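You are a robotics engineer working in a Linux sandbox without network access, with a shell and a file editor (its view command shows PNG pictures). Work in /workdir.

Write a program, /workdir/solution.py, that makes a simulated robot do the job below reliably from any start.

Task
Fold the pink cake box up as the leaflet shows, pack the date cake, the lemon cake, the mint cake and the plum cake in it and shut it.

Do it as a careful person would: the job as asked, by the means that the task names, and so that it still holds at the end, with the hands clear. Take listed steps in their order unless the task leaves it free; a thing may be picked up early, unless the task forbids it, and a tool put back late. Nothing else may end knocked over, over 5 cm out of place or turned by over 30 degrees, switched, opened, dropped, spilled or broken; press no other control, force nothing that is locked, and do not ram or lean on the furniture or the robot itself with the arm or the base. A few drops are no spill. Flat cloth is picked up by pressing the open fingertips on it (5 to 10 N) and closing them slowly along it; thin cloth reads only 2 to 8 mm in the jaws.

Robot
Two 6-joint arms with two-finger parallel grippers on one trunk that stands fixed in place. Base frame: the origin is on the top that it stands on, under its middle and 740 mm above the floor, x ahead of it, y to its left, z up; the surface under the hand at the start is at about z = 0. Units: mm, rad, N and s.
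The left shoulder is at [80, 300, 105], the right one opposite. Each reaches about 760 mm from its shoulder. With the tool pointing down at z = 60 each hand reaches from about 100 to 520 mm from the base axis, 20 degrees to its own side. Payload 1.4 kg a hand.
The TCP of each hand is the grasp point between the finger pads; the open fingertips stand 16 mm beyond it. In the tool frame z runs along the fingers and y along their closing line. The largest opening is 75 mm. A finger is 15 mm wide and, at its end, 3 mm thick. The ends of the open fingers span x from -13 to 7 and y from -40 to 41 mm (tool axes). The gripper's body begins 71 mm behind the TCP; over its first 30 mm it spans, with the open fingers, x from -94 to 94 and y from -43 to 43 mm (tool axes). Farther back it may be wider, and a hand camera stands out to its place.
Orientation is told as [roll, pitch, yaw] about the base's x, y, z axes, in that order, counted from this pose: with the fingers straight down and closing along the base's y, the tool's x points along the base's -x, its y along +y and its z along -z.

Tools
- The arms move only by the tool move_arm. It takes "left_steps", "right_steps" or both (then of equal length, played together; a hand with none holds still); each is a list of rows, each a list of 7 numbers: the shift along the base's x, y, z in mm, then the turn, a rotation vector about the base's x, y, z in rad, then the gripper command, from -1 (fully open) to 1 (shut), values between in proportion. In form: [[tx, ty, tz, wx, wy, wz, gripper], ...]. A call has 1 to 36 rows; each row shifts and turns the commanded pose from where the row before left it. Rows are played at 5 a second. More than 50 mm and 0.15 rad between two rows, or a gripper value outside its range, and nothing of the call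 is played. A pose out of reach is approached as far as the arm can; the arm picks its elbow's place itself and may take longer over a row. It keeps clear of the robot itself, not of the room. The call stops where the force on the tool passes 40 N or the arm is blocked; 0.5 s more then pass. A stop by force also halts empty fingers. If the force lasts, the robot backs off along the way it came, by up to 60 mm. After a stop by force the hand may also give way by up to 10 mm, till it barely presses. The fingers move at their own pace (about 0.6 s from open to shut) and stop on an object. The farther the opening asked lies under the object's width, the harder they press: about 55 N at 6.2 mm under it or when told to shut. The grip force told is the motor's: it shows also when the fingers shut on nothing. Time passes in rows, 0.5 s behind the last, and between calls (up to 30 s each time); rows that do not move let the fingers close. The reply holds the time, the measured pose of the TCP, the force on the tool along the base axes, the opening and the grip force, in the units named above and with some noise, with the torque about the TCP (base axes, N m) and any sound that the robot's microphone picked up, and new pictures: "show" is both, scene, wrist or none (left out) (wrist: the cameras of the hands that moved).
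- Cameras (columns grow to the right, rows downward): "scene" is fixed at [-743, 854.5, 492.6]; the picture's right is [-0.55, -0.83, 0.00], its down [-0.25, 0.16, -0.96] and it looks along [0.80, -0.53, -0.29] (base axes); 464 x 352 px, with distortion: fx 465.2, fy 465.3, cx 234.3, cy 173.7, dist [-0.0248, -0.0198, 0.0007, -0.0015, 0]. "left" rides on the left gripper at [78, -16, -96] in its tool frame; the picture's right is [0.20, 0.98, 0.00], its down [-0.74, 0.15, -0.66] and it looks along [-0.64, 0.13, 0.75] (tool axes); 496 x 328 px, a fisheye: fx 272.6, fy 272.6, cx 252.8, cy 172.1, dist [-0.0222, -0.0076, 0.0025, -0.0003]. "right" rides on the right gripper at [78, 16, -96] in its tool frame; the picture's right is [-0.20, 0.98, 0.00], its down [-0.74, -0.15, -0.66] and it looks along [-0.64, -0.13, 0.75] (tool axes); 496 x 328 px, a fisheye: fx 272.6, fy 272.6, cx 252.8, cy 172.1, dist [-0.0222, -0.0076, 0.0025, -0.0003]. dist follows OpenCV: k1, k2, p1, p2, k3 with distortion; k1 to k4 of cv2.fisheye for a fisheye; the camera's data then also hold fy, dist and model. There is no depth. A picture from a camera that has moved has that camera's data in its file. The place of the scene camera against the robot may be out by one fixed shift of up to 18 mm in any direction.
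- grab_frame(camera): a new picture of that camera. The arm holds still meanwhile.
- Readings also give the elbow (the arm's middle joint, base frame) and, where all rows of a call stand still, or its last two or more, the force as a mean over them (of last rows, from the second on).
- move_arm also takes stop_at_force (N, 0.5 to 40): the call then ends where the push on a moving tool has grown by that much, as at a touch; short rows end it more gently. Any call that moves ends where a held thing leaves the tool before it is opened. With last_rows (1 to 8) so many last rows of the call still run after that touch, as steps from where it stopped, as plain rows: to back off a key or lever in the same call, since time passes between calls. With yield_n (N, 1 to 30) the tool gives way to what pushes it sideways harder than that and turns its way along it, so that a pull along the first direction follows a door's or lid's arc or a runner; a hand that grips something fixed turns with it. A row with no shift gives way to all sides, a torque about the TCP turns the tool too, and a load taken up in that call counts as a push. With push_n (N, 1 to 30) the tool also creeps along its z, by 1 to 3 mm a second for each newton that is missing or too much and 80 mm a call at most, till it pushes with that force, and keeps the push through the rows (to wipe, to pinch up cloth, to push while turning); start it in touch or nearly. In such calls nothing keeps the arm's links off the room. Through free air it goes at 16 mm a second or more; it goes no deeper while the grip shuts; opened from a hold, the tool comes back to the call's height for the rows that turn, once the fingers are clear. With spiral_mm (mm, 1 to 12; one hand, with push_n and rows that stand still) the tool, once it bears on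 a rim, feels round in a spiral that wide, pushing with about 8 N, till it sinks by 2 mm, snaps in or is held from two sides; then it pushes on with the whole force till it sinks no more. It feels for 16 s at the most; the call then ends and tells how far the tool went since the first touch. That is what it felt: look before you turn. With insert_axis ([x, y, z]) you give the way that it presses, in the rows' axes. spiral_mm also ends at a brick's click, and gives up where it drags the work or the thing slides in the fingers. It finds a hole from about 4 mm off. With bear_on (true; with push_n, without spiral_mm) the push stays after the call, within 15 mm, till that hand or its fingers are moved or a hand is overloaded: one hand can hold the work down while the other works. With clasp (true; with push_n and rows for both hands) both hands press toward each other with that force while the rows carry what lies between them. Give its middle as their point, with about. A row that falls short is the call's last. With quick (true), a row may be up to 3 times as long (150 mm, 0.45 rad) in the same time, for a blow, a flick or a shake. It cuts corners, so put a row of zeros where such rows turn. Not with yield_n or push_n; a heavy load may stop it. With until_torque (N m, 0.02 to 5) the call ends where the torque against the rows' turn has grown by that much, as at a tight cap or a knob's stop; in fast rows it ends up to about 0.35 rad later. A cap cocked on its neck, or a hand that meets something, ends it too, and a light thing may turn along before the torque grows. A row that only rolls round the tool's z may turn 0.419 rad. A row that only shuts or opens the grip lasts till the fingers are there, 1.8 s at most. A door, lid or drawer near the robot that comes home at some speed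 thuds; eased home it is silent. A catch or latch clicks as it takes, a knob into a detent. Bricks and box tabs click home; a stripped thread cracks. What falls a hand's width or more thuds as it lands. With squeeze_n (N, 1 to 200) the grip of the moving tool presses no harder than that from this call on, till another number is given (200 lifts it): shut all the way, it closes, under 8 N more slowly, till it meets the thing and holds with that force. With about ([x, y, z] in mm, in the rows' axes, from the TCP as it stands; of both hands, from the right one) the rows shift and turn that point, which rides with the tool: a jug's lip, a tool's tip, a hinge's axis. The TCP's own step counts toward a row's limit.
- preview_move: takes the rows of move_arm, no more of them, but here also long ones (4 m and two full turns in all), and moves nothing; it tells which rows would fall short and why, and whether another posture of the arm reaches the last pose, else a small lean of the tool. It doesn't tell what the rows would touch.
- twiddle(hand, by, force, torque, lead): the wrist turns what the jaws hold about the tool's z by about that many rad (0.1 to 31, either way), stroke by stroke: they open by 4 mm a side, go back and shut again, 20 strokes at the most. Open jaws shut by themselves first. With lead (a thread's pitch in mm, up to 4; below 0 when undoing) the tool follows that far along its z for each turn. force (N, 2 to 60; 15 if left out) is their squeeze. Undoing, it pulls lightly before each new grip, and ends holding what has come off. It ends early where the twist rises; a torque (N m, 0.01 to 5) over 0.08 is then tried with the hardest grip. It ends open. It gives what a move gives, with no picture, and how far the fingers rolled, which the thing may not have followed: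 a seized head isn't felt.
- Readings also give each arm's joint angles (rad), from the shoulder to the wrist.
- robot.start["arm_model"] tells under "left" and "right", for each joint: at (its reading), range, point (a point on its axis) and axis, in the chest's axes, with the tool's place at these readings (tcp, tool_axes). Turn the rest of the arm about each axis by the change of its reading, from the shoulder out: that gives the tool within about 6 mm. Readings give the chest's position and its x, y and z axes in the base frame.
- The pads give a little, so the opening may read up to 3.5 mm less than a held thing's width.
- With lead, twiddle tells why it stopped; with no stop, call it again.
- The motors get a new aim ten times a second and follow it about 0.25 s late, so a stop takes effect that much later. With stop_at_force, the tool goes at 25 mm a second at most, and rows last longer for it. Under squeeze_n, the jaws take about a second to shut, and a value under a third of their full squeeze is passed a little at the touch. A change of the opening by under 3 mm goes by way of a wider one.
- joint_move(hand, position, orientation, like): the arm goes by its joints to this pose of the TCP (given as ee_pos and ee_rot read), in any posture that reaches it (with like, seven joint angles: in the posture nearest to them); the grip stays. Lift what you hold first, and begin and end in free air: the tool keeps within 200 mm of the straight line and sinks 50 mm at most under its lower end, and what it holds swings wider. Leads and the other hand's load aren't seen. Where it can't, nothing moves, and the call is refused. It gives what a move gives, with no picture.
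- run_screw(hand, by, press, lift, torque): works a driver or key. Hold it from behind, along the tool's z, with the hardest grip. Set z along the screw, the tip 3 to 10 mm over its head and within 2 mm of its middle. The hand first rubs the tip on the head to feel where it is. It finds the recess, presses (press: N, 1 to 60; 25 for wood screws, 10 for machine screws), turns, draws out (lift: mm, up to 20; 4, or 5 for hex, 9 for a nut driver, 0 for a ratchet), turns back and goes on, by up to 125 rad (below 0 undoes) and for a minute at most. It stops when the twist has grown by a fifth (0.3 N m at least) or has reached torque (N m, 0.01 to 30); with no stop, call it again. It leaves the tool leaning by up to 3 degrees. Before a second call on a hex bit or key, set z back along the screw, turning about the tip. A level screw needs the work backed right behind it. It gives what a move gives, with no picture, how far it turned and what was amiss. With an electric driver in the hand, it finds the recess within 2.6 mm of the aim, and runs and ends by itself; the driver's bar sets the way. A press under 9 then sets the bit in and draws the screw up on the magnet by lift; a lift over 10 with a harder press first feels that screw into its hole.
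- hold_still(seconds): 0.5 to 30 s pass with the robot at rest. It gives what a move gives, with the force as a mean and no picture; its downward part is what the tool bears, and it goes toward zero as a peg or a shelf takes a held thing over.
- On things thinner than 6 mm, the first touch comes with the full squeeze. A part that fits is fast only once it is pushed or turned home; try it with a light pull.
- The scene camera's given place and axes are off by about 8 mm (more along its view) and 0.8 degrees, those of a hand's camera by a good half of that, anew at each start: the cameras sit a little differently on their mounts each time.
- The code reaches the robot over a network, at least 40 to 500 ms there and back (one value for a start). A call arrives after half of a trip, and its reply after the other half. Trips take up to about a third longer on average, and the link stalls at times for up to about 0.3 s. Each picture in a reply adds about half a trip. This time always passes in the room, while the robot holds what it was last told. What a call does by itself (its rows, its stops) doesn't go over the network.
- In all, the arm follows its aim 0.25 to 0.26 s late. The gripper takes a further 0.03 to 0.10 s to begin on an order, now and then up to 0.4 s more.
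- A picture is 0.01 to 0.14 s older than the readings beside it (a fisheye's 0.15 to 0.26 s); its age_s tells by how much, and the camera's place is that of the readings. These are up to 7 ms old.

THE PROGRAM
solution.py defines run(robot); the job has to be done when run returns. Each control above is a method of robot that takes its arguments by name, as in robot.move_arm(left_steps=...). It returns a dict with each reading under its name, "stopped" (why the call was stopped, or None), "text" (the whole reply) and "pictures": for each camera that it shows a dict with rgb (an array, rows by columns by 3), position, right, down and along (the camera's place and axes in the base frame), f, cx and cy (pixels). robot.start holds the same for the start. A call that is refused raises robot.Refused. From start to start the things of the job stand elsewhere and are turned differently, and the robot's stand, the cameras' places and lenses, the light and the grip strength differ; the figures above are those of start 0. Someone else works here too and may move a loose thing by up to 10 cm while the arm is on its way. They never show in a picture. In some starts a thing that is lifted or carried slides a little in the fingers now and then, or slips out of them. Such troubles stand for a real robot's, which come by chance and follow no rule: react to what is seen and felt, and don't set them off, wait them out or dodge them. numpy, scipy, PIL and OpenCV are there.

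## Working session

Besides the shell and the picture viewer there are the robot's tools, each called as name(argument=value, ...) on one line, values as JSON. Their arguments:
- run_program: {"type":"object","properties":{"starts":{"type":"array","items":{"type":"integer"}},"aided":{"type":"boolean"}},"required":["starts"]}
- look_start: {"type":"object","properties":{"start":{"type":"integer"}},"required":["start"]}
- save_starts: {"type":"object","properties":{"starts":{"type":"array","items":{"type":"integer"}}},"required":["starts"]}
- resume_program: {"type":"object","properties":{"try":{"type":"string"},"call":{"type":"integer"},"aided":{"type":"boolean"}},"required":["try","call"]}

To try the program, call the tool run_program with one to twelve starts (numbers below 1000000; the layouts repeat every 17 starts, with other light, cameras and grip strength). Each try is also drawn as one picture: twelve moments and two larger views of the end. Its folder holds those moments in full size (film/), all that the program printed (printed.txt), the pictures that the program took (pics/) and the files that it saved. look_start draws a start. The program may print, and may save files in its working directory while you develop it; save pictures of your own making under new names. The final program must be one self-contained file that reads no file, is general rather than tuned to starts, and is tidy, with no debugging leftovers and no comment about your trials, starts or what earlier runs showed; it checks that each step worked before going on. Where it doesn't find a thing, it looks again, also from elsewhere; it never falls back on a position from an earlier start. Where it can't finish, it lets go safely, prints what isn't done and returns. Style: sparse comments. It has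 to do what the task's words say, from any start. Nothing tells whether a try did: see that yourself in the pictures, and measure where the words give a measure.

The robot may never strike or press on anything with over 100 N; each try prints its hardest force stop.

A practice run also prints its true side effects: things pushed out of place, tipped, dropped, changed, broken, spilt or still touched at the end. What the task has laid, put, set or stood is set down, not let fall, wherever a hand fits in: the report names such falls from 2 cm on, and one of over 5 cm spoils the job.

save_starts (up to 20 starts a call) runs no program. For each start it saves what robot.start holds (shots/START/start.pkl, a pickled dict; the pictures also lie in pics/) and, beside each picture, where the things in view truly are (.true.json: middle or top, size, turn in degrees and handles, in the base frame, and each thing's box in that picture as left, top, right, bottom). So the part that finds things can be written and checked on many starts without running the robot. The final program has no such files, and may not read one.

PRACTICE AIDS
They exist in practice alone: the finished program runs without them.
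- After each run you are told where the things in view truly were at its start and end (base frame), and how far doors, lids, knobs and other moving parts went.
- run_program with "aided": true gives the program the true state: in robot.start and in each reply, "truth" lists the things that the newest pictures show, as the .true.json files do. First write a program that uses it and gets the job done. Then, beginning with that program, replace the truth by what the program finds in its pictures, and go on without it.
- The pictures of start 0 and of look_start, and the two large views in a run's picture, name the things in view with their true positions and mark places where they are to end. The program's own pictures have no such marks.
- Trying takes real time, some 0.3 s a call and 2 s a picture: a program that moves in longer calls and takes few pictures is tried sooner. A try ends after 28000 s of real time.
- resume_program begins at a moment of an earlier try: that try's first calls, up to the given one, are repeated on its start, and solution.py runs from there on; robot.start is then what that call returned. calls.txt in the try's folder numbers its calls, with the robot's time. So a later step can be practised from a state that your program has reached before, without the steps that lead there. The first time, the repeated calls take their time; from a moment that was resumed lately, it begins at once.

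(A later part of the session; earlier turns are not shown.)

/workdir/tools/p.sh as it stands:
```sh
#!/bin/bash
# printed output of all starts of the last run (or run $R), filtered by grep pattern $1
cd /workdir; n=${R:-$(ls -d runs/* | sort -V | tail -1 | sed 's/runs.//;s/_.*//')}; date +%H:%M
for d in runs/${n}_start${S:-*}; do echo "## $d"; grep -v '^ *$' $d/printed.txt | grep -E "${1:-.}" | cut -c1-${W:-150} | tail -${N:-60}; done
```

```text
truly, at the start (base frame, mm): pink cake box middle [307.0, 170.0, 2.0], turned 53.0 degrees; date cake middle [594.0, 312.0, 20.0], turned -103.0 degrees; pink cake box inside top [305.0, 171.0, 3.0], turned 53.0 degrees; lemon cake middle [567.0, 226.0, 20.0], turned -107.0 degrees; mint cake middle [653.0, 199.0, 20.0], turned -103.0 degrees; plum cake middle [680.0, 285.0, 20.0], turned -115.0 degrees; pink cake box right side middle [371.0, 254.0, 2.0], turned to 0.0 degrees (shut 90.0, open 0.0); pink cake box right back ear middle [283.0, 321.0, 2.0], turned to 0.0 degrees (shut 90.0, open 0.0); pink cake box right front ear middle [460.0, 186.0, 2.0], turned to -0.0 degrees (shut 90.0, open 0.0); cake box leaflet middle [559.0, -163.0, 133.0], turned 174.0 degrees; pink cake box back wall middle [219.0, 237.0, 2.0], turned to -0.0 degrees (shut 90.0, open 0.0); pink cake box front wall middle [395.0, 103.0, 2.0], turned to -0.0 degrees (shut 90.0, open 0.0); pink cake box wall top middle [417.0, 87.0, 2.0], turned to -0.0 degrees (shut 90.0, open 0.0); pink cake box right lid wing middle [190.0, 379.0, 2.0], turned to 0.0 degrees (shut 90.0, open 0.0); pink cake box inner wall middle [438.0, 70.0, 2.0], turned to 0.0 degrees (shut 90.0, open 0.0); cake board middle [623.0, 256.0, 5.0], turned -107.0 degrees
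truly, at the end (base frame, mm): pink cake box middle [373.0, 62.0, 2.0], turned 119.0 degrees; pink cake box inside top [372.0, 61.0, 3.0], turned 119.0 degrees; pink cake box back wall middle [297.0, 19.0, 26.0], turned to 87.5 degrees (shut 90.0, open 0.0); pink cake box lid middle [367.0, 59.0, 46.0], turned to 94.8 degrees (shut 90.0, open 0.0); pink cake box right side middle [333.0, 133.0, 26.0], turned to 89.6 degrees (shut 90.0, open 0.0); pink cake box right lid wing middle [332.0, 127.0, 27.0], turned to 90.5 degrees (shut 90.0, open 0.0); pink cake box wall top middle [446.0, 103.0, 50.0], turned to 89.4 degrees (shut 90.0, open 0.0); pink cake box left lid wing middle [407.0, -8.0, 27.0], turned to 89.2 degrees (shut 90.0, open 0.0); pink cake box left side middle [413.0, -9.0, 26.0], turned to 89.6 degrees (shut 90.0, open 0.0); pink cake box front wall middle [449.0, 105.0, 26.0], turned to 89.4 degrees (shut 90.0, open 0.0); pink cake box inner wall middle [443.0, 101.0, 26.0], turned to 89.7 degrees (shut 90.0, open 0.0); pink cake box lid flap middle [439.0, 99.0, 23.0], turned to 84.9 degrees (shut 90.0, open 0.0); cake board middle [623.0, 256.0, 5.0], turned -107.0 degrees; cake box leaflet middle [559.0, -163.0, 133.0], turned 174.0 degrees
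truly, parts that move: pink cake box right side turns from 90 (shut) to 0 (open) degrees: 0 at the start, 0 to 134.5 on the way, 89.6 at the end; pink cake box right back ear turns from 90 (shut) to 0 (open) degrees: 0 at the start, -0.5 to 161.2 on the way, 93.4 at the end; pink cake box right front ear turns from 90 (shut) to 0 (open) degrees: -0 at the start, -0.6 to 125 on the way, 89.6 at the end; pink cake box back wall turns from 90 (shut) to 0 (open) degrees: -0 at the start, -1.1 to 90.6 on the way, 87.5 at the end; pink cake box front wall turns from 90 (shut) to 0 (open) degrees: -0 at the start, -11 to 90.6 on the way, 89.4 at the end; pink cake box wall top turns from 90 (shut) to 0 (open) degrees: -0 at the start, -0.2 to 98.6 on the way, 89.4 at the end; pink cake box right lid wing turns from 90 (shut) to 0 (open) degrees: 0 at the start, 0 to 154.7 on the way, 90.5 at the end; pink cake box inner wall turns from 90 (shut) to 0 (open) degrees: 0 at the start, -0.9 to 107.6 on the way, 89.7 at the end

start 356: the program ran to its end; ended at 1545 s after 491 calls; force stops 0; side effects: none; picture: runs/138_start356/film.png
truly, at the start (base frame, mm): pink cake box middle [359.0, 147.0, 2.0], turned 102.0 degrees; date cake middle [735.0, 186.0, 20.0], turned -138.0 degrees; pink cake box inside top [357.0, 147.0, 3.0], turned 102.0 degrees; lemon cake middle [664.0, 131.0, 20.0], turned -142.0 degrees; mint cake middle [719.0, 60.0, 20.0], turned -138.0 degrees; plum cake middle [790.0, 115.0, 20.0], turned -150.0 degrees; pink cake box right front ear middle [447.0, 273.0, 2.0], turned to -0.0 degrees (shut 90.0, open 0.0); pink cake box right side middle [337.0, 251.0, 2.0], turned to 0.0 degrees (shut 90.0, open 0.0); pink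 cake box front wall middle [467.0, 169.0, 2.0], turned to -0.0 degrees (shut 90.0, open 0.0); pink cake box wall top middle [494.0, 175.0, 2.0], turned to -0.0 degrees (shut 90.0, open 0.0); pink cake box inner wall middle [520.0, 180.0, 2.0], turned to 0.0 degrees (shut 90.0, open 0.0); pink cake box right back ear middle [229.0, 228.0, 2.0], turned to 0.0 degrees (shut 90.0, open 0.0); cake box leaflet middle [597.0, -164.0, 133.0], turned 173.0 degrees; pink cake box back wall middle [250.0, 125.0, 2.0], turned to -0.0 degrees (shut 90.0, open 0.0); pink cake box left front ear middle [490.0, 66.0, 2.0], turned to -0.0 degrees (shut 90.0, open 0.0); pink cake box left side middle [380.0, 43.0, 2.0], turned to 0.0 degrees (shut 90.0, open 0.0)
truly, at the end (base frame, mm): pink cake box middle [362.0, 47.0, 2.0], turned 113.0 degrees; pink cake box inside top [361.0, 46.0, 3.0], turned 113.0 degrees; pink cake box back wall middle [281.0, 13.0, 26.0], turned to 87.5 degrees (shut 90.0, open 0.0); pink cake box right back ear middle [265.0, 65.0, 26.0], turned to 90.2 degrees (shut 90.0, open 0.0); pink cake box lid middle [356.0, 44.0, 47.0], turned to 93.9 degrees (shut 90.0, open 0.0); pink cake box right side middle [331.0, 122.0, 26.0], turned to 89.6 degrees (shut 90.0, open 0.0); pink cake box right lid wing middle [330.0, 114.0, 29.0], turned to 96.0 degrees (shut 90.0, open 0.0); pink cake box left side middle [394.0, -29.0, 26.0], turned to 89.6 degrees (shut 90.0, open 0.0); pink cake box wall top middle [439.0, 79.0, 50.0], turned to 87.4 degrees (shut 90.0, open 0.0); pink cake box inner wall middle [436.0, 77.0, 26.0], turned to 91.8 degrees (shut 90.0, open 0.0); pink cake box front wall middle [443.0, 80.0, 26.0], turned to 89.4 degrees (shut 90.0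, open 0.0); cake board middle [706.0, 132.0, 5.0], turned -143.0 degrees; cake box leaflet middle [597.0, -164.0, 133.0], turned 173.0 degrees
truly, parts that move: pink cake box right front ear turns from 90 (shut) to 0 (open) degrees: -0 at the start, -0 to 124.7 on the way, 89.6 at the end; pink cake box right side turns from 90 (shut) to 0 (open) degrees: 0 at the start, 0 to 133 on the way, 89.6 at the end; pink cake box front wall turns from 90 (shut) to 0 (open) degrees: -0 at the start, -8.6 to 90.8 on the way, 89.4 at the end; pink cake box wall top turns from 90 (shut) to 0 (open) degrees: -0 at the start, -0.4 to 98.2 on the way, 87.4 at the end; pink cake box inner wall turns from 90 (shut) to 0 (open) degrees: 0 at the start, -0.7 to 111.2 on the way, 91.8 at the end; pink cake box right back ear turns from 90 (shut) to 0 (open) degrees: 0 at the start, 0 to 161.1 on the way, 90.2 at the end; pink cake box back wall turns from 90 (shut) to 0 (open) degrees: -0 at the start, -5.5 to 90.6 on the way, 87.5 at the end; pink cake box left front ear turns from 90 (shut) to 0 (open) degrees: -0 at the start, -3.6 to 124 on the way, 89.6 at the end

start 357: the program ran to its end; ended at 1781 s after 571 calls; force stops 2, the hardest at 44 N; side effects: cake board was pushed out of place; picture: runs/138_start357/film.png
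truly, at the start (base frame, mm): pink cake box middle [216.0, 151.0, 2.0], turned 114.0 degrees; date cake middle [523.0, 265.0, 20.0], turned -136.0 degrees; pink cake box inside top [214.0, 151.0, 3.0], turned 114.0 degrees; lemon cake middle [455.0, 206.0, 20.0], turned -140.0 degrees; mint cake middle [513.0, 138.0, 20.0], turned -136.0 degrees; plum cake middle [582.0, 196.0, 20.0], turned -148.0 degrees; pink cake box inner wall middle [366.0, 219.0, 2.0], turned to 0.0 degrees (shut 90.0, open 0.0); cake box leaflet middle [375.0, -181.0, 133.0], turned 167.0 degrees; pink cake box wall top middle [342.0, 208.0, 2.0], turned to -0.0 degrees (shut 90.0, open 0.0); pink cake box right front ear middle [275.0, 294.0, 2.0], turned to -0.0 degrees (shut 90.0, open 0.0); pink cake box front wall middle [317.0, 197.0, 2.0], turned to -0.0 degrees (shut 90.0, open 0.0); cake board middle [518.0, 201.0, 5.0], turned -140.0 degrees; pink cake box left front ear middle [362.0, 102.0, 2.0], turned to -0.0 degrees (shut 90.0, open 0.0); pink cake box right side middle [172.0, 248.0, 2.0], turned to 0.0 degrees (shut 90.0, open 0.0); pink cake box left side middle [259.0, 55.0, 2.0], turned to 0.0 degrees (shut 90.0, open 0.0); pink cake box right back ear middle [72.0, 202.0, 2.0], turned to 0.0 degrees (shut 90.0, open 0.0)
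truly, at the end (base frame, mm): pink cake box middle [256.0, 246.0, 2.0], turned 145.0 degrees; pink cake box inside top [255.0, 244.0, 3.0], turned 145.0 degrees; pink cake box wall top middle [303.0, 314.0, 50.0], turned to 81.1 degrees (shut 90.0, open 0.0); pink cake box front wall middle [305.0, 317.0, 26.0], turned to 89.5 degrees (shut 90.0, open 0.0); pink cake box inner wall middle [301.0, 311.0, 27.0], turned to 98.0 degrees (shut 90.0, open 0.0); pink cake box lid flap middle [299.0, 308.0, 23.0], turned to 86.3 degrees (shut 90.0, open 0.0); pink cake box lid middle [252.0, 241.0, 46.0], turned to 93.7 degrees (shut 90.0, open 0.0); pink cake box right lid wing middle [190.0, 286.0, 28.0], turned to 90.3 degrees (shut 90.0, open 0.0); pink cake box right side middle [189.0, 292.0, 26.0], turned to 89.6 degrees (shut 90.0, open 0.0); pink cake box left side middle [323.0, 199.0, 26.0], turned to 89.5 degrees (shut 90.0, open 0.0); pink cake box back wall middle [206.0, 174.0, 26.0], turned to 88.6 degrees (shut 90.0, open 0.0); cake box leaflet middle [376.0, -180.0, 133.0], turned 168.0 degrees; cake board middle [552.0, 147.0, 5.0], turned -117.0 degrees
truly, parts that move: pink cake box inner wall turns from 90 (shut) to 0 (open) degrees: 0 at the start, -1.2 to 111.3 on the way, 98 at the end; pink cake box wall top turns from 90 (shut) to 0 (open) degrees: -0 at the start, -0.4 to 98.1 on the way, 81.1 at the end; pink cake box right front ear turns from 90 (shut) to 0 (open) degrees: -0 at the start, -1.8 to 123.9 on the way, 89.6 at the end; pink cake box front wall turns from 90 (shut) to 0 (open) degrees: -0 at the start, -3.4 to 93.2 on the way, 89.5 at the end; pink cake box left front ear turns from 90 (shut) to 0 (open) degrees: -0 at the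 start, -2.2 to 124.8 on the way, 89.6 at the end; pink cake box right side turns from 90 (shut) to 0 (open) degrees: 0 at the start, 0 to 135.2 on the way, 89.6 at the end; pink cake box left side turns from 90 (shut) to 0 (open) degrees: 0 at the start, 0 to 135.5 on the way, 89.5 at the end; pink cake box right back ear turns from 90 (shut) to 0 (open) degrees: 0 at the start, -1.7 to 151.9 on the way, 91.2 at the end

start 362: the program ran to its end; ended at 1891 s after 611 calls; force stops 0; side effects: none; picture: runs/138_start362/film.png
truly, at the start (base frame, mm): pink cake box middle [365.0, 193.0, 2.0], turned 60.0 degrees; date cake middle [601.0, 187.0, 20.0], turned -45.0 degrees; pink cake box inside top [363.0, 194.0, 3.0], turned 60.0 degrees; lemon cake middle [660.0, 119.0, 20.0], turned -49.0 degrees; mint cake middle [728.0, 178.0, 20.0], turned -45.0 degrees; plum cake middle [669.0, 246.0, 20.0], turned -57.0 degrees; pink cake box right side middle [418.0, 285.0, 2.0], turned to 0.0 degrees (shut 90.0, open 0.0); pink cake box right back ear middle [322.0, 340.0, 2.0], turned to 0.0 degrees (shut 90.0, open 0.0); pink cake box back wall middle [269.0, 249.0, 2.0], turned to -0.0 degrees (shut 90.0, open 0.0); pink cake box right front ear middle [515.0, 228.0, 2.0], turned to -0.0 degrees (shut 90.0, open 0.0); pink cake box front wall middle [461.0, 138.0, 2.0], turned to -0.0 degrees (shut 90.0, open 0.0); cake box leaflet middle [539.0, -149.0, 133.0], turned 177.0 degrees; pink cake box right lid wing middle [223.0, 386.0, 2.0], turned to 0.0 degrees (shut 90.0, open 0.0); pink cake box wall top middle [484.0, 124.0, 2.0], turned to -0.0 degrees (shut 90.0, open 0.0); pink cake box left side middle [312.0, 102.0, 2.0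], turned to -0.0 degrees (shut 90.0, open 0.0); pink cake box lid middle [178.0, 301.0, 2.0], turned to 0.0 degrees (shut 90.0, open 0.0)
truly, at the end (base frame, mm): pink cake box inside top [297.0, 255.0, 3.0], turned 172.0 degrees; pink cake box wall top middle [310.0, 340.0, 50.0], turned to 90.9 degrees (shut 90.0, open 0.0); pink cake box front wall middle [310.0, 343.0, 26.0], turned to 89.4 degrees (shut 90.0, open 0.0); pink cake box inner wall middle [309.0, 336.0, 26.0], turned to 88.3 degrees (shut 90.0, open 0.0); pink cake box lid flap middle [309.0, 332.0, 23.0], turned to 85.5 degrees (shut 90.0, open 0.0); pink cake box lid middle [297.0, 250.0, 46.0], turned to 94.3 degrees (shut 90.0, open 0.0); pink cake box right side middle [217.0, 269.0, 26.0], turned to 89.6 degrees (shut 90.0, open 0.0); pink cake box right lid wing middle [221.0, 264.0, 28.0], turned to 90.5 degrees (shut 90.0, open 0.0); pink cake box left lid wing middle [372.0, 242.0, 28.0], turned to 92.9 degrees (shut 90.0, open 0.0); pink cake box left side middle [378.0, 245.0, 26.0], turned to 89.6 degrees (shut 90.0, open 0.0); pink cake box back wall middle [285.0, 171.0, 26.0], turned to 88.0 degrees (shut 90.0, open 0.0); cake box leaflet middle [539.0, -149.0, 133.0], turned 177.0 degrees; cake board middle [647.0, 179.0, 5.0], turned -48.0 degrees
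truly, parts that move: pink cake box right side turns from 90 (shut) to 0 (open) degrees: 0 at the start, 0 to 133.2 on the way, 89.6 at the end; pink cake box right back ear turns from 90 (shut) to 0 (open) degrees: 0 at the start, 0 to 163.1 on the way, 89.4 at the end; pink cake box back wall turns from 90 (shut) to 0 (open) degrees: -0 at the start, -2.5 to 90.7 on the way, 88 at the end; pink cake box right front ear turns from 90 (shut) to 0 (open) degrees: -0 at the start, -0 to 124.4 on the way, 89.6 at the end; pink cake box front wall turns from 90 (shut) to 0 (open) degrees: -0 at the start, -2.9 to 91.1 on the way, 89.4 at the end; pink cake box right lid wing turns from 90 (shut) to 0 (open) degrees: 0 at the start, 0 to 165.2 on the way, 90.5 at the end; pink cake box wall top turns from 90 (shut) to 0 (open) degrees: -0 at the start, -0.4 to 98.2 on the way, 90.9 at the end; pink cake box left side turns from 90 (shut) to 0 (open) degrees: -0 at the start, -0 to 136.7 on the way, 89.6 at the end

start 368: the program ran to its end; ended at 1323 s after 489 calls; force stops 1, the hardest at 48 N; side effects: none; picture: runs/138_start368/film.png
truly, at the start (base frame, mm): pink cake box middle [267.0, 225.0, 2.0], turned 101.0 degrees; date cake middle [712.0, 123.0, 20.0], turned 78.0 degrees; pink cake box inside top [265.0, 225.0, 3.0], turned 101.0 degrees; lemon cake middle [737.0, 210.0, 20.0], turned 74.0 degrees; mint cake middle [650.0, 235.0, 20.0], turned 78.0 degrees; plum cake middle [625.0, 149.0, 20.0], turned 66.0 degrees; pink cake box wall top middle [402.0, 251.0, 2.0], turned to -0.0 degrees (shut 90.0, open 0.0); pink cake box inner wall middle [429.0, 256.0, 2.0], turned to 0.0 degrees (shut 90.0, open 0.0); pink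 cake box front wall middle [375.0, 246.0, 2.0], turned to -0.0 degrees (shut 90.0, open 0.0); pink cake box right front ear middle [357.0, 350.0, 2.0], turned to -0.0 degrees (shut 90.0, open 0.0); pink cake box left front ear middle [397.0, 143.0, 2.0], turned to -0.0 degrees (shut 90.0, open 0.0); pink cake box right side middle [247.0, 329.0, 2.0], turned to 0.0 degrees (shut 90.0, open 0.0); cake box leaflet middle [533.0, -152.0, 133.0], turned -170.0 degrees; pink cake box left side middle [286.0, 122.0, 2.0], turned to 0.0 degrees (shut 90.0, open 0.0); pink cake box back wall middle [158.0, 205.0, 2.0], turned to -0.0 degrees (shut 90.0, open 0.0); pink cake box right back ear middle [139.0, 308.0, 2.0], turned to 0.0 degrees (shut 90.0, open 0.0)
truly, at the end (base frame, mm): pink cake box middle [454.0, 63.0, 2.0], turned 107.0 degrees; pink cake box back wall middle [370.0, 37.0, 26.0], turned to 87.5 degrees (shut 90.0, open 0.0); pink cake box right side middle [429.0, 141.0, 26.0], turned to 89.6 degrees (shut 90.0, open 0.0); pink cake box right lid wing middle [426.0, 136.0, 28.0], turned to 89.0 degrees (shut 90.0, open 0.0); pink cake box right back ear middle [358.0, 91.0, 26.0], turned to 89.7 degrees (shut 90.0, open 0.0); pink cake box left lid wing middle [472.0, -11.0, 28.0], turned to 90.9 degrees (shut 90.0, open 0.0); pink cake box left side middle [478.0, -15.0, 26.0], turned to 89.6 degrees (shut 90.0, open 0.0); pink cake box lid middle [447.0, 61.0, 47.0], turned to 94.4 degrees (shut 90.0, open 0.0); pink cake box wall top middle [533.0, 88.0, 49.0], turned to 92.6 degrees (shut 90.0, open 0.0); pink cake box inner wall middle [530.0, 87.0, 26.0], turned to 86.6 degrees (shut 90.0, open 0.0); pink cake box front wall middle [537.0,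 89.0, 26.0], turned to 89.4 degrees (shut 90.0, open 0.0); cake box leaflet middle [534.0, -174.0, 133.0], turned -166.0 degrees; cake board middle [681.0, 179.0, 5.0], turned 74.0 degrees
truly, parts that move: pink cake box wall top turns from 90 (shut) to 0 (open) degrees: -0 at the start, -0.5 to 98.2 on the way, 92.6 at the end; pink cake box inner wall turns from 90 (shut) to 0 (open) degrees: 0 at the start, -0.7 to 107.3 on the way, 86.6 at the end; pink cake box front wall turns from 90 (shut) to 0 (open) degrees: -0 at the start, -1.7 to 90.5 on the way, 89.4 at the end; pink cake box right front ear turns from 90 (shut) to 0 (open) degrees: -0 at the start, -27.9 to 125.4 on the way, 89.6 at the end; pink cake box left front ear turns from 90 (shut) to 0 (open) degrees: -0 at the start, -2.8 to 124.4 on the way, 89.6 at the end; pink cake box right side turns from 90 (shut) to 0 (open) degrees: 0 at the start, 0 to 146.8 on the way, 89.6 at the end; pink cake box left side turns from 90 (shut) to 0 (open) degrees: 0 at the start, 0 to 135.8 on the way, 89.6 at the end; pink cake box back wall turns from 90 (shut) to 0 (open) degrees: -0 at the start, -6.9 to 90.5 on the way, 87.5 at the end

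start 370: the program ran to its end; ended at 1277 s after 454 calls; force stops 0; side effects: none; picture: runs/138_start370/film.png
truly, at the start (base frame, mm): pink cake box middle [282.0, -128.0, 2.0], turned 26.0 degrees; date cake middle [620.0, -426.0, 20.0], turned -172.0 degrees; pink cake box inside top [281.0, -127.0, 3.0], turned 26.0 degrees; lemon cake middle [530.0, -432.0, 20.0], turned -176.0 degrees; mint cake middle [537.0, -522.0, 20.0], turned -172.0 degrees; plum cake middle [626.0, -516.0, 20.0], turned 176.0 degrees; pink cake box inner wall middle [355.0, -276.0, 2.0], turned to 0.0 degrees (shut 90.0, open 0.0); pink cake box wall top middle [343.0, -252.0, 2.0], turned to -0.0 degrees (shut 90.0, open 0.0); pink cake box front wall middle [331.0, -227.0, 2.0], turned to -0.0 degrees (shut 90.0, open 0.0); pink cake box right front ear middle [427.0, -182.0, 2.0], turned to -0.0 degrees (shut 90.0, open 0.0); pink cake box left front ear middle [238.0, -276.0, 2.0], turned to -0.0 degrees (shut 90.0, open 0.0); pink cake box right side middle [377.0, -81.0, 2.0], turned to 0.0 degrees (shut 90.0, open 0.0); pink cake box right lid wing middle [270.0, 111.0, 2.0], turned to 0.0 degrees (shut 90.0, open 0.0); pink cake box left side middle [187.0, -175.0, 2.0], turned to 0.0 degrees (shut 90.0, open 0.0); cake board middle [578.0, -474.0, 5.0], turned -176.0 degrees; pink cake box right back ear middle [327.0, 18.0, 2.0], turned to 0.0 degrees (shut 90.0, open 0.0)
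truly, at the end (base frame, mm): pink cake box middle [317.0, -105.0, 2.0], turned 22.0 degrees; pink cake box inside top [317.0, -103.0, 3.0], turned 22.0 degrees; pink cake box wall top middle [348.0, -182.0, 50.0], turned to 89.1 degrees (shut 90.0, open 0.0); pink cake box front wall middle [349.0, -185.0, 26.0], turned to 89.4 degrees (shut 90.0, open 0.0); pink cake box inner wall middle [347.0, -179.0, 26.0], turned to 90.0 degrees (shut 90.0, open 0.0); pink cake box lid flap middle [345.0, -174.0, 23.0], turned to 85.1 degrees (shut 90.0, open 0.0); pink cake box left front ear middle [299.0, -201.0, 26.0], turned to 89.6 degrees (shut 90.0, open 0.0); pink cake box back wall middle [285.0, -23.0, 26.0], turned to 87.7 degrees (shut 90.0, open 0.0); pink cake box lid middle [315.0, -98.0, 46.0], turned to 94.7 degrees (shut 90.0, open 0.0); pink cake box right lid wing middle [386.0, -72.0, 28.0], turned to 93.9 degrees (shut 90.0, open 0.0); pink cake box right side middle [393.0, -74.0, 26.0], turned to 89.6 degrees (shut 90.0, open 0.0); pink cake box left lid wing middle [246.0, -128.0, 28.0], turned to 97.7 degrees (shut 90.0, open 0.0); pink cake box left side middle [241.0, -135.0, 26.0], turned to 89.6 degrees (shut 90.0, open 0.0); cake board middle [578.0, -474.0, 5.0], turned -176.0 degrees; cake box leaflet middle [220.0, -560.0, 133.0], turned 120.0 degrees; tea chest lid middle [162.0, -298.0, -282.0], turned to 104.0 degrees (shut 0.0, open 104.0)
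truly, parts that move: pink cake box inner wall turns from 90 (shut) to 0 (open) degrees: 0 at the start, -0.8 to 106.3 on the way, 90 at the end; pink cake box wall top turns from 90 (shut) to 0 (open) degrees: -0 at the start, -0 to 96.2 on the way, 89.1 at the end; pink cake box front wall turns from 90 (shut) to 0 (open) degrees: -0 at the start, -8.8 to 90.5 on the way, 89.4 at the end; pink cake box right front ear turns from 90 (shut) to 0 (open) degrees: -0 at the start, -1.3 to 124.5 on the way, 89.6 at the end; pink cake box left front ear turns from 90 (shut) to 0 (open) degrees: -0 at the start, -8.4 to 124.2 on the way, 89.6 at the end; pink cake box right side turns from 90 (shut) to 0 (open) degrees: 0 at the start, 0 to 134.9 on the way, 89.6 at the end; pink cake box right lid wing turns from 90 (shut) to 0 (open) degrees: 0 at the start, 0 to 159.8 on the way, 93.9 at the end; pink cake box left side turns from 90 (shut) to 0 (open) degrees: 0 at the start, 0 to 138.6 on the way, 89.6 at the end

start 371: the program ran to its end; ended at 1198 s after 425 calls; force stops 0; side effects: none; picture: runs/138_start371/film.png
truly, at the start (base frame, mm): pink cake box middle [296.0, 135.0, 2.0], turned 127.0 degrees; date cake middle [734.0, 243.0, 20.0], turned 161.0 degrees; pink cake box inside top [294.0, 134.0, 3.0], turned 127.0 degrees; lemon cake middle [651.0, 278.0, 20.0], turned 157.0 degrees; mint cake middle [616.0, 195.0, 20.0], turned 161.0 degrees; plum cake middle [699.0, 160.0, 20.0], turned 149.0 degrees; pink cake box inner wall middle [428.0, 234.0, 2.0], turned to 0.0 degrees (shut 90.0, open 0.0); pink cake box right front ear middle [322.0, 287.0, 2.0], turned to -0.0 degrees (shut 90.0, open 0.0); pink cake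 box wall top middle [406.0, 218.0, 2.0], turned to -0.0 degrees (shut 90.0, open 0.0); pink cake box front wall middle [384.0, 202.0, 2.0], turned to -0.0 degrees (shut 90.0, open 0.0); pink cake box right side middle [232.0, 220.0, 2.0], turned to 0.0 degrees (shut 90.0, open 0.0); pink cake box left front ear middle [449.0, 118.0, 2.0], turned to -0.0 degrees (shut 90.0, open 0.0); cake box leaflet middle [608.0, -163.0, 133.0], turned -170.0 degrees; pink cake box left side middle [359.0, 51.0, 2.0], turned to 0.0 degrees (shut 90.0, open 0.0); cake board middle [675.0, 219.0, 5.0], turned 157.0 degrees; pink cake box right back ear middle [144.0, 153.0, 2.0], turned to 0.0 degrees (shut 90.0, open 0.0)
truly, at the end (base frame, mm): pink cake box middle [369.0, 166.0, 2.0], turned 139.0 degrees; pink cake box inside top [368.0, 165.0, 3.0], turned 139.0 degrees; pink cake box wall top middle [423.0, 229.0, 50.0], turned to 89.3 degrees (shut 90.0, open 0.0); pink cake box front wall middle [425.0, 232.0, 26.0], turned to 89.4 degrees (shut 90.0, open 0.0); pink cake box inner wall middle [421.0, 226.0, 26.0], turned to 89.8 degrees (shut 90.0, open 0.0); pink cake box lid flap middle [418.0, 223.0, 23.0], turned to 85.2 degrees (shut 90.0, open 0.0); pink cake box right side middle [307.0, 219.0, 26.0], turned to 89.6 degrees (shut 90.0, open 0.0); pink cake box right lid wing middle [310.0, 210.0, 28.0], turned to 101.9 degrees (shut 90.0, open 0.0); pink cake box back wall middle [312.0, 99.0, 26.0], turned to 87.8 degrees (shut 90.0, open 0.0); pink cake box lid middle [364.0, 161.0, 46.0], turned to 94.6 degrees (shut 90.0, open 0.0); pink cake box left lid wing middle [424.0, 113.0, 28.0], turned to 91.7 degrees (shut 90.0, open 0.0); pink cake box left side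 middle [431.0, 113.0, 26.0], turned to 89.6 degrees (shut 90.0, open 0.0); cake board middle [675.0, 219.0, 5.0], turned 157.0 degrees; cake box leaflet middle [602.0, -154.0, 133.0], turned -172.0 degrees
truly, parts that move: pink cake box inner wall turns from 90 (shut) to 0 (open) degrees: 0 at the start, -0.8 to 108.8 on the way, 89.8 at the end; pink cake box right front ear turns from 90 (shut) to 0 (open) degrees: -0 at the start, -0.2 to 124.8 on the way, 89.6 at the end; pink cake box wall top turns from 90 (shut) to 0 (open) degrees: -0 at the start, -0 to 98.9 on the way, 89.3 at the end; pink cake box front wall turns from 90 (shut) to 0 (open) degrees: -0 at the start, -4 to 90.5 on the way, 89.4 at the end; pink cake box right side turns from 90 (shut) to 0 (open) degrees: 0 at the start, 0 to 134.2 on the way, 89.6 at the end; pink cake box left front ear turns from 90 (shut) to 0 (open) degrees: -0 at the start, -3.5 to 124.5 on the way, 89.6 at the end; pink cake box left side turns from 90 (shut) to 0 (open) degrees: 0 at the start, 0 to 136.2 on the way, 89.6 at the end; pink cake box right back ear turns from 90 (shut) to 0 (open) degrees: 0 at the start, -0.2 to 162.7 on the way, 89.4 at the end

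start 372: the program ran to its end; ended at 1378 s after 462 calls; force stops 0; side effects: none; picture: runs/138_start372/film.png
truly, at the start (base frame, mm): pink cake box middle [299.0, 209.0, 2.0], turned 99.0 degrees; date cake middle [778.0, 272.0, 20.0], turned -173.0 degrees; pink cake box inside top [298.0, 209.0, 3.0], turned 99.0 degrees; lemon cake middle [688.0, 267.0, 20.0], turned -177.0 degrees; mint cake middle [692.0, 177.0, 20.0], turned -173.0 degrees; plum cake middle [782.0, 182.0, 20.0], turned 175.0 degrees; pink cake box right front ear middle [394.0, 331.0, 2.0], turned to -0.0 degrees (shut 90.0, open 0.0); pink cake box front wall middle [409.0, 226.0, 2.0], turned to -0.0 degrees (shut 90.0, open 0.0); pink cake box wall top middle [436.0, 231.0, 2.0], turned to -0.0 degrees (shut 90.0, open 0.0); pink cake box inner wall middle [462.0, 235.0, 2.0], turned to 0.0 degrees (shut 90.0, open 0.0); pink cake box right side middle [283.0, 313.0, 2.0], turned to 0.0 degrees (shut 90.0, open 0.0); pink cake box left front ear middle [427.0, 122.0, 2.0], turned to -0.0 degrees (shut 90.0, open 0.0); pink cake box left side middle [316.0, 105.0, 2.0], turned to 0.0 degrees (shut 90.0, open 0.0); pink cake box right back ear middle [174.0, 296.0, 2.0], turned to 0.0 degrees (shut 90.0, open 0.0); pink cake box back wall middle [190.0, 191.0, 2.0], turned to -0.0 degrees (shut 90.0, open 0.0); pink cake box left back ear middle [207.0, 87.0, 2.0], turned to 0.0 degrees (shut 90.0, open 0.0)
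truly, at the end (base frame, mm): pink cake box middle [413.0, 49.0, 2.0], turned 113.0 degrees; pink cake box inside top [412.0, 48.0, 3.0], turned 113.0 degrees; pink cake box back wall middle [333.0, 15.0, 26.0], turned to 88.2 degrees (shut 90.0, open 0.0); pink cake box right side middle [382.0, 124.0, 26.0], turned to 89.6 degrees (shut 90.0, open 0.0); pink cake box right lid wing middle [380.0, 117.0, 28.0], turned to 93.8 degrees (shut 90.0, open 0.0); pink cake box left back ear middle [358.0, -34.0, 26.0], turned to 89.5 degrees (shut 90.0, open 0.0); pink cake box lid middle [407.0, 46.0, 46.0], turned to 94.0 degrees (shut 90.0, open 0.0); pink cake box wall top middle [490.0, 81.0, 50.0], turned to 89.1 degrees (shut 90.0, open 0.0); pink cake box lid flap middle [483.0, 78.0, 24.0], turned to 85.8 degrees (shut 90.0, open 0.0); pink cake box inner wall middle [487.0, 80.0, 26.0], turned to 90.1 degrees (shut 90.0, open 0.0); pink cake box front wall middle [493.0, 82.0, 26.0], turned to 89.4 degrees (shut 90.0, open 0.0); pink cake box left lid wing middle [439.0, -23.0, 28.0], turned to 94.1 degrees (shut 90.0, open 0.0); pink cake box left side middle [445.0, -27.0, 26.0], turned to 89.6 degrees (shut 90.0, open 0.0); pink cake box left front ear middle [511.0, 33.0, 26.0], turned to 89.6 degrees (shut 90.0, open 0.0); cake board middle [720.0, 227.0, 5.0], turned -179.0 degrees; cake box leaflet middle [675.0, -134.0, 133.0], turned 174.0 degrees
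truly, parts that move: pink cake box right front ear turns from 90 (shut) to 0 (open) degrees: -0 at the start, -12.3 to 124.9 on the way, 89.6 at the end; pink cake box front wall turns from 90 (shut) to 0 (open) degrees: -0 at the start, -5.6 to 90.5 on the way, 89.4 at the end; pink cake box wall top turns from 90 (shut) to 0 (open) degrees: -0 at the start, -0.3 to 98.2 on the way, 89.1 at the end; pink cake box inner wall turns from 90 (shut) to 0 (open) degrees: 0 at the start, -0.9 to 110.9 on the way, 90.1 at the end; pink cake box right side turns from 90 (shut) to 0 (open) degrees: 0 at the start, 0 to 140.4 on the way, 89.6 at the end; pink cake box left front ear turns from 90 (shut) to 0 (open) degrees: -0 at the start, -2 to 123.6 on the way, 89.6 at the end; pink cake box left side turns from 90 (shut) to 0 (open) degrees: 0 at the start, 0 to 135.4 on the way, 89.6 at the end; pink cake box right back ear turns from 90 (shut) to 0 (open) degrees: 0 at the start, -12.3 to 162.1 on the way, 89.5 at the end

start 374: the program ran to its end; ended at 1711 s after 561 calls; force stops 1, the hardest at 49 N; side effects: none; picture: runs/138_start374/film.png
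truly, at the start (base frame, mm): pink cake box middle [216.0, 151.0, 2.0], turned 114.0 degrees; date cake middle [523.0, 265.0, 20.0], turned -136.0 degrees; pink cake box inside top [214.0, 151.0, 3.0], turned 114.0 degrees; lemon cake middle [455.0, 206.0, 20.0], turned -140.0 degrees; mint cake middle [513.0, 138.0, 20.0], turned -136.0 degrees; plum cake middle [582.0, 196.0, 20.0], turned -148.0 degrees; pink cake box inner wall middle [366.0, 219.0, 2.0], turned to 0.0 degrees (shut 90.0, open 0.0); cake box leaflet middle [375.0, -181.0, 133.0], turned 167.0 degrees; pink cake box wall top middle [342.0, 208.0, 2.0], turned to -0.0 degrees (shut 90.0, open 0.0); pink cake box right front ear middle [275.0, 294.0, 2.0], turned to -0.0 degrees (shut 90.0, open 0.0); pink cake box front wall middle [317.0, 197.0, 2.0], turned to -0.0 degrees (shut 90.0, open 0.0); cake board middle [518.0, 201.0, 5.0], turned -140.0 degrees; pink cake box left front ear middle [362.0, 102.0, 2.0], turned to -0.0 degrees (shut 90.0, open 0.0); pink cake box right side middle [172.0, 248.0, 2.0], turned to 0.0 degrees (shut 90.0, open 0.0); pink cake box left side middle [259.0, 55.0, 2.0], turned to 0.0 degrees (shut 90.0, open 0.0); pink cake box right back ear middle [72.0, 202.0, 2.0], turned to 0.0 degrees (shut 90.0, open 0.0)
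truly, at the end (base frame, mm): pink cake box middle [355.0, 41.0, 2.0], turned 96.0 degrees; pink cake box inside top [353.0, 41.0, 3.0], turned 96.0 degrees; pink cake box back wall middle [268.0, 33.0, 26.0], turned to 88.3 degrees (shut 90.0, open 0.0); pink cake box right back ear middle [266.0, 87.0, 26.0], turned to 89.5 degrees (shut 90.0, open 0.0); pink cake box right side middle [347.0, 122.0, 26.0], turned to 89.6 degrees (shut 90.0, open 0.0); pink cake box right lid wing middle [343.0, 117.0, 28.0], turned to 92.2 degrees (shut 90.0, open 0.0); pink cake box lid middle [348.0, 40.0, 46.0], turned to 93.9 degrees (shut 90.0, open 0.0); cake board middle [518.0, 201.0, 5.0], turned -140.0 degrees; pink cake box left lid wing middle [358.0, -32.0, 28.0], turned to 101.9 degrees (shut 90.0, open 0.0); pink cake box left side middle [363.0, -40.0, 26.0], turned to 89.6 degrees (shut 90.0, open 0.0); pink cake box wall top middle [438.0, 49.0, 50.0], turned to 91.0 degrees (shut 90.0, open 0.0); pink cake box inner wall middle [434.0, 49.0, 26.0], turned to 88.1 degrees (shut 90.0, open 0.0); pink cake box front wall middle [441.0, 49.0, 26.0], turned to 89.4 degrees (shut 90.0, open 0.0); cake box leaflet middle [376.0, -183.0, 133.0], turned 168.0 degrees
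truly, parts that move: pink cake box inner wall turns from 90 (shut) to 0 (open) degrees: 0 at the start, -1.1 to 106.2 on the way, 88.1 at the end; pink cake box wall top turns from 90 (shut) to 0 (open) degrees: -0 at the start, -0.7 to 98 on the way, 91 at the end; pink cake box right front ear turns from 90 (shut) to 0 (open) degrees: -0 at the start, -0 to 124.5 on the way, 89.6 at the end; pink cake box front wall turns from 90 (shut) to 0 (open) degrees: -0 at the start, -3.2 to 91.6 on the way, 89.4 at the end; pink cake box left front ear turns from 90 (shut) to 0 (open) degrees: -0 at the start, -0 to 124.9 on the way, 89.6 at the end; pink cake box right side turns from 90 (shut) to 0 (open) degrees: 0 at the start, 0 to 129.3 on the way, 89.6 at the end; pink cake box left side turns from 90 (shut) to 0 (open) degrees: 0 at the start, 0 to 133.8 on the way, 89.6 at the end; pink cake box right back ear turns from 90 (shut) to 0 (open) degrees: 0 at the start, 0 to 149.4 on the way, 89.5 at the end
```

```bash
cd /workdir && R=138 S=357 N=900 W=170 tools/p.sh | head -150
```

```text
18:24
## runs/138_start357
   #25 see l 0.88 h0.3 (215,150,25)
   #27 see l 0.90 h0.2 (215,151,25)
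   #30 see r 0.82 h0.6 (215,151,25)
   #32 see r 0.91 h0.2 (215,151,24)
survey (380,-185,168) (513,201,42) []
   #35 see l 0.92 h0.3 (216,151,24)
  slide (216,151,24) -> (214,119,24)
   #37 see l 0.91 h0.3 (217,123,22)
  plan pry 2s (217,123,22) left z[-0.2  0.1 -1. ] x[-1.  -0.   0.2] 14 13 hold [ -0. -24.]
   #42 see l 0.89 h0.4 (219,126,22)
   #46 see l 0.89 h0.8 (219,126,22) side+ 5~3
   #50 see l 0.90 h0.7 (220,126,22) side+ 18~3
   #54 see l 0.89 h0.5 (220,126,22) side+ 43~2
   #58 see l 0.90 h0.3 (217,125,21)
  slide (217,125,21) -> (226,114,22)
   #60 see l 0.90 h0.3 (225,112,20)
   #62 see l 0.90 h0.3 (225,112,20)
  slide (225,112,20) -> (219,106,20)
   #64 see l 0.91 h0.3 (220,108,20)
  plan sweep 2s (220,108,20) left z[-0.3 -0.2 -0.9] x[-0.9  0.1  0.3] 8 hold [-25. -23.]
   #69 see l 0.83 h0.6 (222,109,20)
   #77 see l 0.85 h5.0 (223,107,20) side+ 80~20
   #79 see l 0.90 h0.3 (222,107,20) side+ 79~0
 again fold_flap side+ #79 t213 cpu35 
DONE fold_flap side+ #79 t213 cpu35 {'side+': 79, 'fear+': -2}
   #83 see l 0.82 h0.3 (223,107,20)
  slide (223,107,20) -> (202,119,32)
   #85 see l 0.32 h3.4 (202,119,32)
   #87 see l 0.91 h0.2 (202,118,31)
  plan pry 4s (202,118,31) right z[-0.3  0.1 -1. ] x[ 1.   0.  -0.3] 14 15 hold [ 0. 23.]
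   #91 see r 0.90 h0.6 (202,118,32)
   #95 see r 0.90 h0.8 (202,118,32) side- 16~2
   #99 see r 0.81 h0.9 (201,118,31) side- 51~2
   #102 see l 0.28 h1.7 (201,118,31)
   #104 see l 0.91 h0.3 (203,117,31)
  slide (203,117,31) -> (189,131,39)
   #107 see l 0.33 h3.4 (189,131,39)
   #109 see l 0.89 h0.2 (191,131,39)
  plan sweep 2s (191,131,39) right z[-0.3 -0.2 -0.9] x[ 0.9 -0.1 -0.3] 16 hold [ 0. 24.]
   #113 see r 0.82 h0.7 (191,130,39)
   #119 see r 0.83 h5.1 (191,130,39) side- 80~21
   #121 see r 0.88 h0.3 (190,129,39) side- 79~0
 again fold_flap side- #121 t324 cpu44 
DONE fold_flap side- #121 t324 cpu44 {'side+': 80, 'side-': 79, 'bear-': -3}
  plan fold_ear 0s (190,129,39) left 1 -1 122 17 hold [-196.  -56.]
   #127 see l 0.77 h0.3 (193,131,38)
   #131 see l 0.88 h0.3 (192,128,39) fear+ 67~1
 again fold_ear fear+ #131 t358 cpu45 
DONE fold_ear fear+ #131 t358 cpu45 {'side+': 82, 'fear+': 67, 'side-': 80, 'bear-': -5}
  plan fold_ear 0s (192,128,39) left 1 -0 122 23 hold [-65. -60.]
   #136 see l 0.66 h0.3 (190,128,39)
   #140 see l 0.81 h0.3 (190,128,39) fear- 66~1
 again fold_ear fear- #140 t392 cpu46 
DONE fold_ear fear- #140 t392 cpu46 {'side+': 81, 'fear+': 67, 'side-': 81, 'fear-': 66, 'bear-': -3}
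   #144 see l 0.82 h0.4 (190,126,39)
  slide (190,126,39) -> (215,94,35)
   #146 see l 0.73 h1.6 (212,99,35)
   #148 see l 0.86 h0.3 (213,100,35)
  plan fold_ear 5s (213,100,35) right 1 -0 160 6 hold [164.  58.]
   #152 see r 0.87 h0.3 (209,104,35)
   #157 see r 0.86 h0.3 (218,99,37) bear+ 89~1
 again fold_ear bear+ #157 t451 cpu52 
DONE fold_ear bear+ #157 t451 cpu52 {'side+': 81, 'fear+': 66, 'bear+': 89, 'side-': 79, 'fear-': 66}
   #161 see l 0.81 h0.3 (219,96,36)
  slide (219,96,36) -> (174,193,54)
   #163 see l 0.84 h0.3 (183,185,53)
  plan fold_ear 20s (183,185,53) left 0 -0 160 1 hold [-113.   60.]
   #166 right hand out of reach, approached as far as the arm can: row 11 (row 11: the arm would meet the robot's body; short by 17.0 mm and 0.052 rad)
  TROUBLE #166 on the right, the arm would meet the robot's body ['fold_ear', 'begin', 'hold', 'follow', 'play']
   #168 right hand out of reach, approached as far as the arm can: row 1 (row 1: the arm would meet the robot's body; short by 13.0 mm and 0.052 rad)
   #172 see l 0.75 h6.3 (181,180,53) bear- 0~25
   #174 see l 0.73 h0.4 (182,180,53) bear- 0~1
   #177 see l 0.82 h0.3 (184,182,53)
  slide (184,182,53) -> (201,194,51)
   #179 see l 0.80 h0.4 (202,197,51)
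   #180 see l 0.81 h0.3 (202,197,51)
  slide (202,197,51) -> (229,199,48)
   #182 see l 0.75 h2.3 (225,203,48)
   #184 see l 0.75 h0.3 (221,206,49)
  plan fold_ear 15s (221,206,49) left 0 0 160 6 hold [-157.   55.]
   #187 right hand out of reach, approached as far as the arm can: row 11 (row 11: the arm would meet the robot's body; short by 4.0 mm and 0.017 rad)
   #189 see l 0.59 h1.4 (221,206,49)
   #191 see l 0.83 h0.2 (223,203,49)
   #193 stopped in row 35 (left hand): the force on the tool passed its limit at 44 N (the readings are from after the stop) (hand on the other arm)
  TROUBLE #193 the left arm was stopped in row 35 (left hand): the force on the tool passed its limit at  ['fold_ear', 'insist', 'insist', 'follow', 'play']
   #198 see l 0.79 h0.3 (261,165,21) bear- 38~1
   #201 see l 0.83 h0.3 (264,168,21)
  slide (264,168,21) -> (197,203,40)
   #203 see l 0.88 h0.3 (221,204,35)
   #205 see l 0.83 h0.3 (221,205,35)
  slide (221,205,35) -> (197,205,37)
   #207 see l 0.86 h0.3 (218,206,32)
   #210 see l 0.86 h0.3 (220,206,32)
  slide (220,206,32) -> (208,193,39)
   #212 see l 0.85 h0.3 (221,208,32)
  plan fold_ear 7s (221,208,32) left 0 60 160 5 hold [-236.   55.]
   #216 left hand out of reach, approached as far as the arm can: row 8 (row 8: the arm would meet the other arm; short by 18.0 mm and 0.035 rad)
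   #217 see l 0.88 h0.2 (219,206,32)
   #218 left hand out of reach, approached as far as the arm can: row 1 (row 1: the arm would meet the other arm; short by 24.0 mm and 0.07 rad)
  TROUBLE #218 on the left, the arm would meet the other arm ['fold_ear', 'insist', 'insist', 'follow', 'play']
   #219 left hand out of reach, approached as far as the arm can: row 4 (row 4: the arm would meet the other arm; short by 13.0 mm and 0.017 rad)
   #224 see l 0.84 h6.2 (221,209,32) bear- 38~25
   #226 see l 0.86 h0.3 (221,207,32) bear- 37~1
  plan fold_ear 5s (221,207,32) left 0 37 160 5 hold [-236.   55.]
   #230 left hand out of reach, approached as far as the arm can: row 9 (row 9: the arm would meet the other arm; short by 20.0 mm and 0.052 rad)
   #231 see l 0.88 h0.2 (221,206,32)
   #232 left hand out of reach, approached as far as the arm can: row 1 (row 1: the arm would meet the other arm; short by 24.0 mm and 0.07 rad)
  TROUBLE #232 on the left, the arm would meet the other arm ['fold_ear', 'insist', 'insist', 'follow', 'play']
   #233 left hand out of reach, approached as far as the arm can: row 4 (row 4: the arm would meet the other arm; short by 15.0 mm and 0.017 rad)
   #234 left hand out of reach, approached as far as the arm can: row 1 (row 1: the arm would meet the other arm; short by 27.0 mm and 0.0 rad)
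   #239 see l 0.82 h6.2 (221,210,31) bear- 37~25
   #241 see l 0.83 h0.3 (222,207,32) bear- 36~1
   #244 see l 0.83 h0.3 (222,208,32)
  slide (222,208,32) -> (204,201,38)
   #246 see l 0.85 h0.3 (219,214,31)
   #247 see l 0.84 h0.3 (219,214,31)
  slide (219,214,31) -> (208,198,39)
   #249 see l 0.84 h0.4 (219,215,32)
   #251 see l 0.83 h0.3 (221,215,32)
  slide (221,215,32) -> (201,196,37)
   #253 see l 0.84 h0.6 (214,215,29)
  plan fold_ear 9s (214,215,29) left 0 58 160 7 hold [-275.   55.]
   #257 see l 0.87 h0.2 (213,213,30)
   #261 see l 0.81 h0.3 (216,208,28) bear- 91~1
 again fold_ear bear- #261 t786 cpu116 
DONE fold_ear bear- #261 t786 cpu116 {'side+': 67, 'fear+': 68, 'bear+': 91, 'side-': 80, 'fear-': 68, 'bear-': 91}
  plan pry 0s (216,208,28) left z[ 0.   0.1 -1. ] x[-1.  0.  0.] 10 12 hold [-19.   0.]
   #267 see l 0.81 h0.3 (217,210,27)
   #272 see l 0.80 h0.5 (219,211,28) front 1~1 top 31~2
  plan roll_front 0s (219,211,28) left 0 -15 10 hold [  0. -26.]
   #278 see l 0.80 h0.4 (218,210,28)
   #281 see l 0.75 h0.6 (216,208,28) front 28~2 top 42~2
   #292 heard: click, click stopped in row 8 (left hand): the force on the tool passed its limit at 40 N (the readings are from after the stop)
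  TROUBLE #292 the left arm was stopped in row 8 (left hand): the force on the tool passed its limit at 4 ['fold_front', 'roll_front', 'lock_front', 'insist', 'insist', '
   #297 see l 0.37 h5.0 (216,208,28) front 90~20
   #299 see l 0.85 h0.2 (223,208,28) front 91~1
DONE fold_front front #299 t909 cpu120 {'bear+': 88, 'bear-': 90}
   #302 see l 0.87 h0.2 (221,209,28)
  slide (221,209,28) -> (307,265,56)
   #305 see l 0.86 h0.2 (306,269,57)
  plan pry 12s (306,269,57) left z[ 0.   0.2 -1. ] x[ 1. -0. -0.] 14 6 hold [-230.  -27.]
   #310 see l 0.87 h0.2 (301,268,57)
   #314 see l 0.90 h0.5 (300,270,57) wing+ 11~2
   #318 see l 0.90 h0.3 (300,269,57) wing+ 27~1
   #321 left hand out of reach, approached as far as the arm can: row 6 (row 6: the arm would meet the robot's body; short by 4.0 mm and 0.052 rad)
  TROUBLE #322 the left arm finds no free route ['fold_flap', 'sweep', 'begin', 'arrange', 'arrange', 'arrive', 'approach', 'travel']
   #327 see l 0.86 h1.2 (300,269,57) wing+ 27~5
   #329 see l 0.75 h0.3 (302,268,57) wing+ 26~1
```

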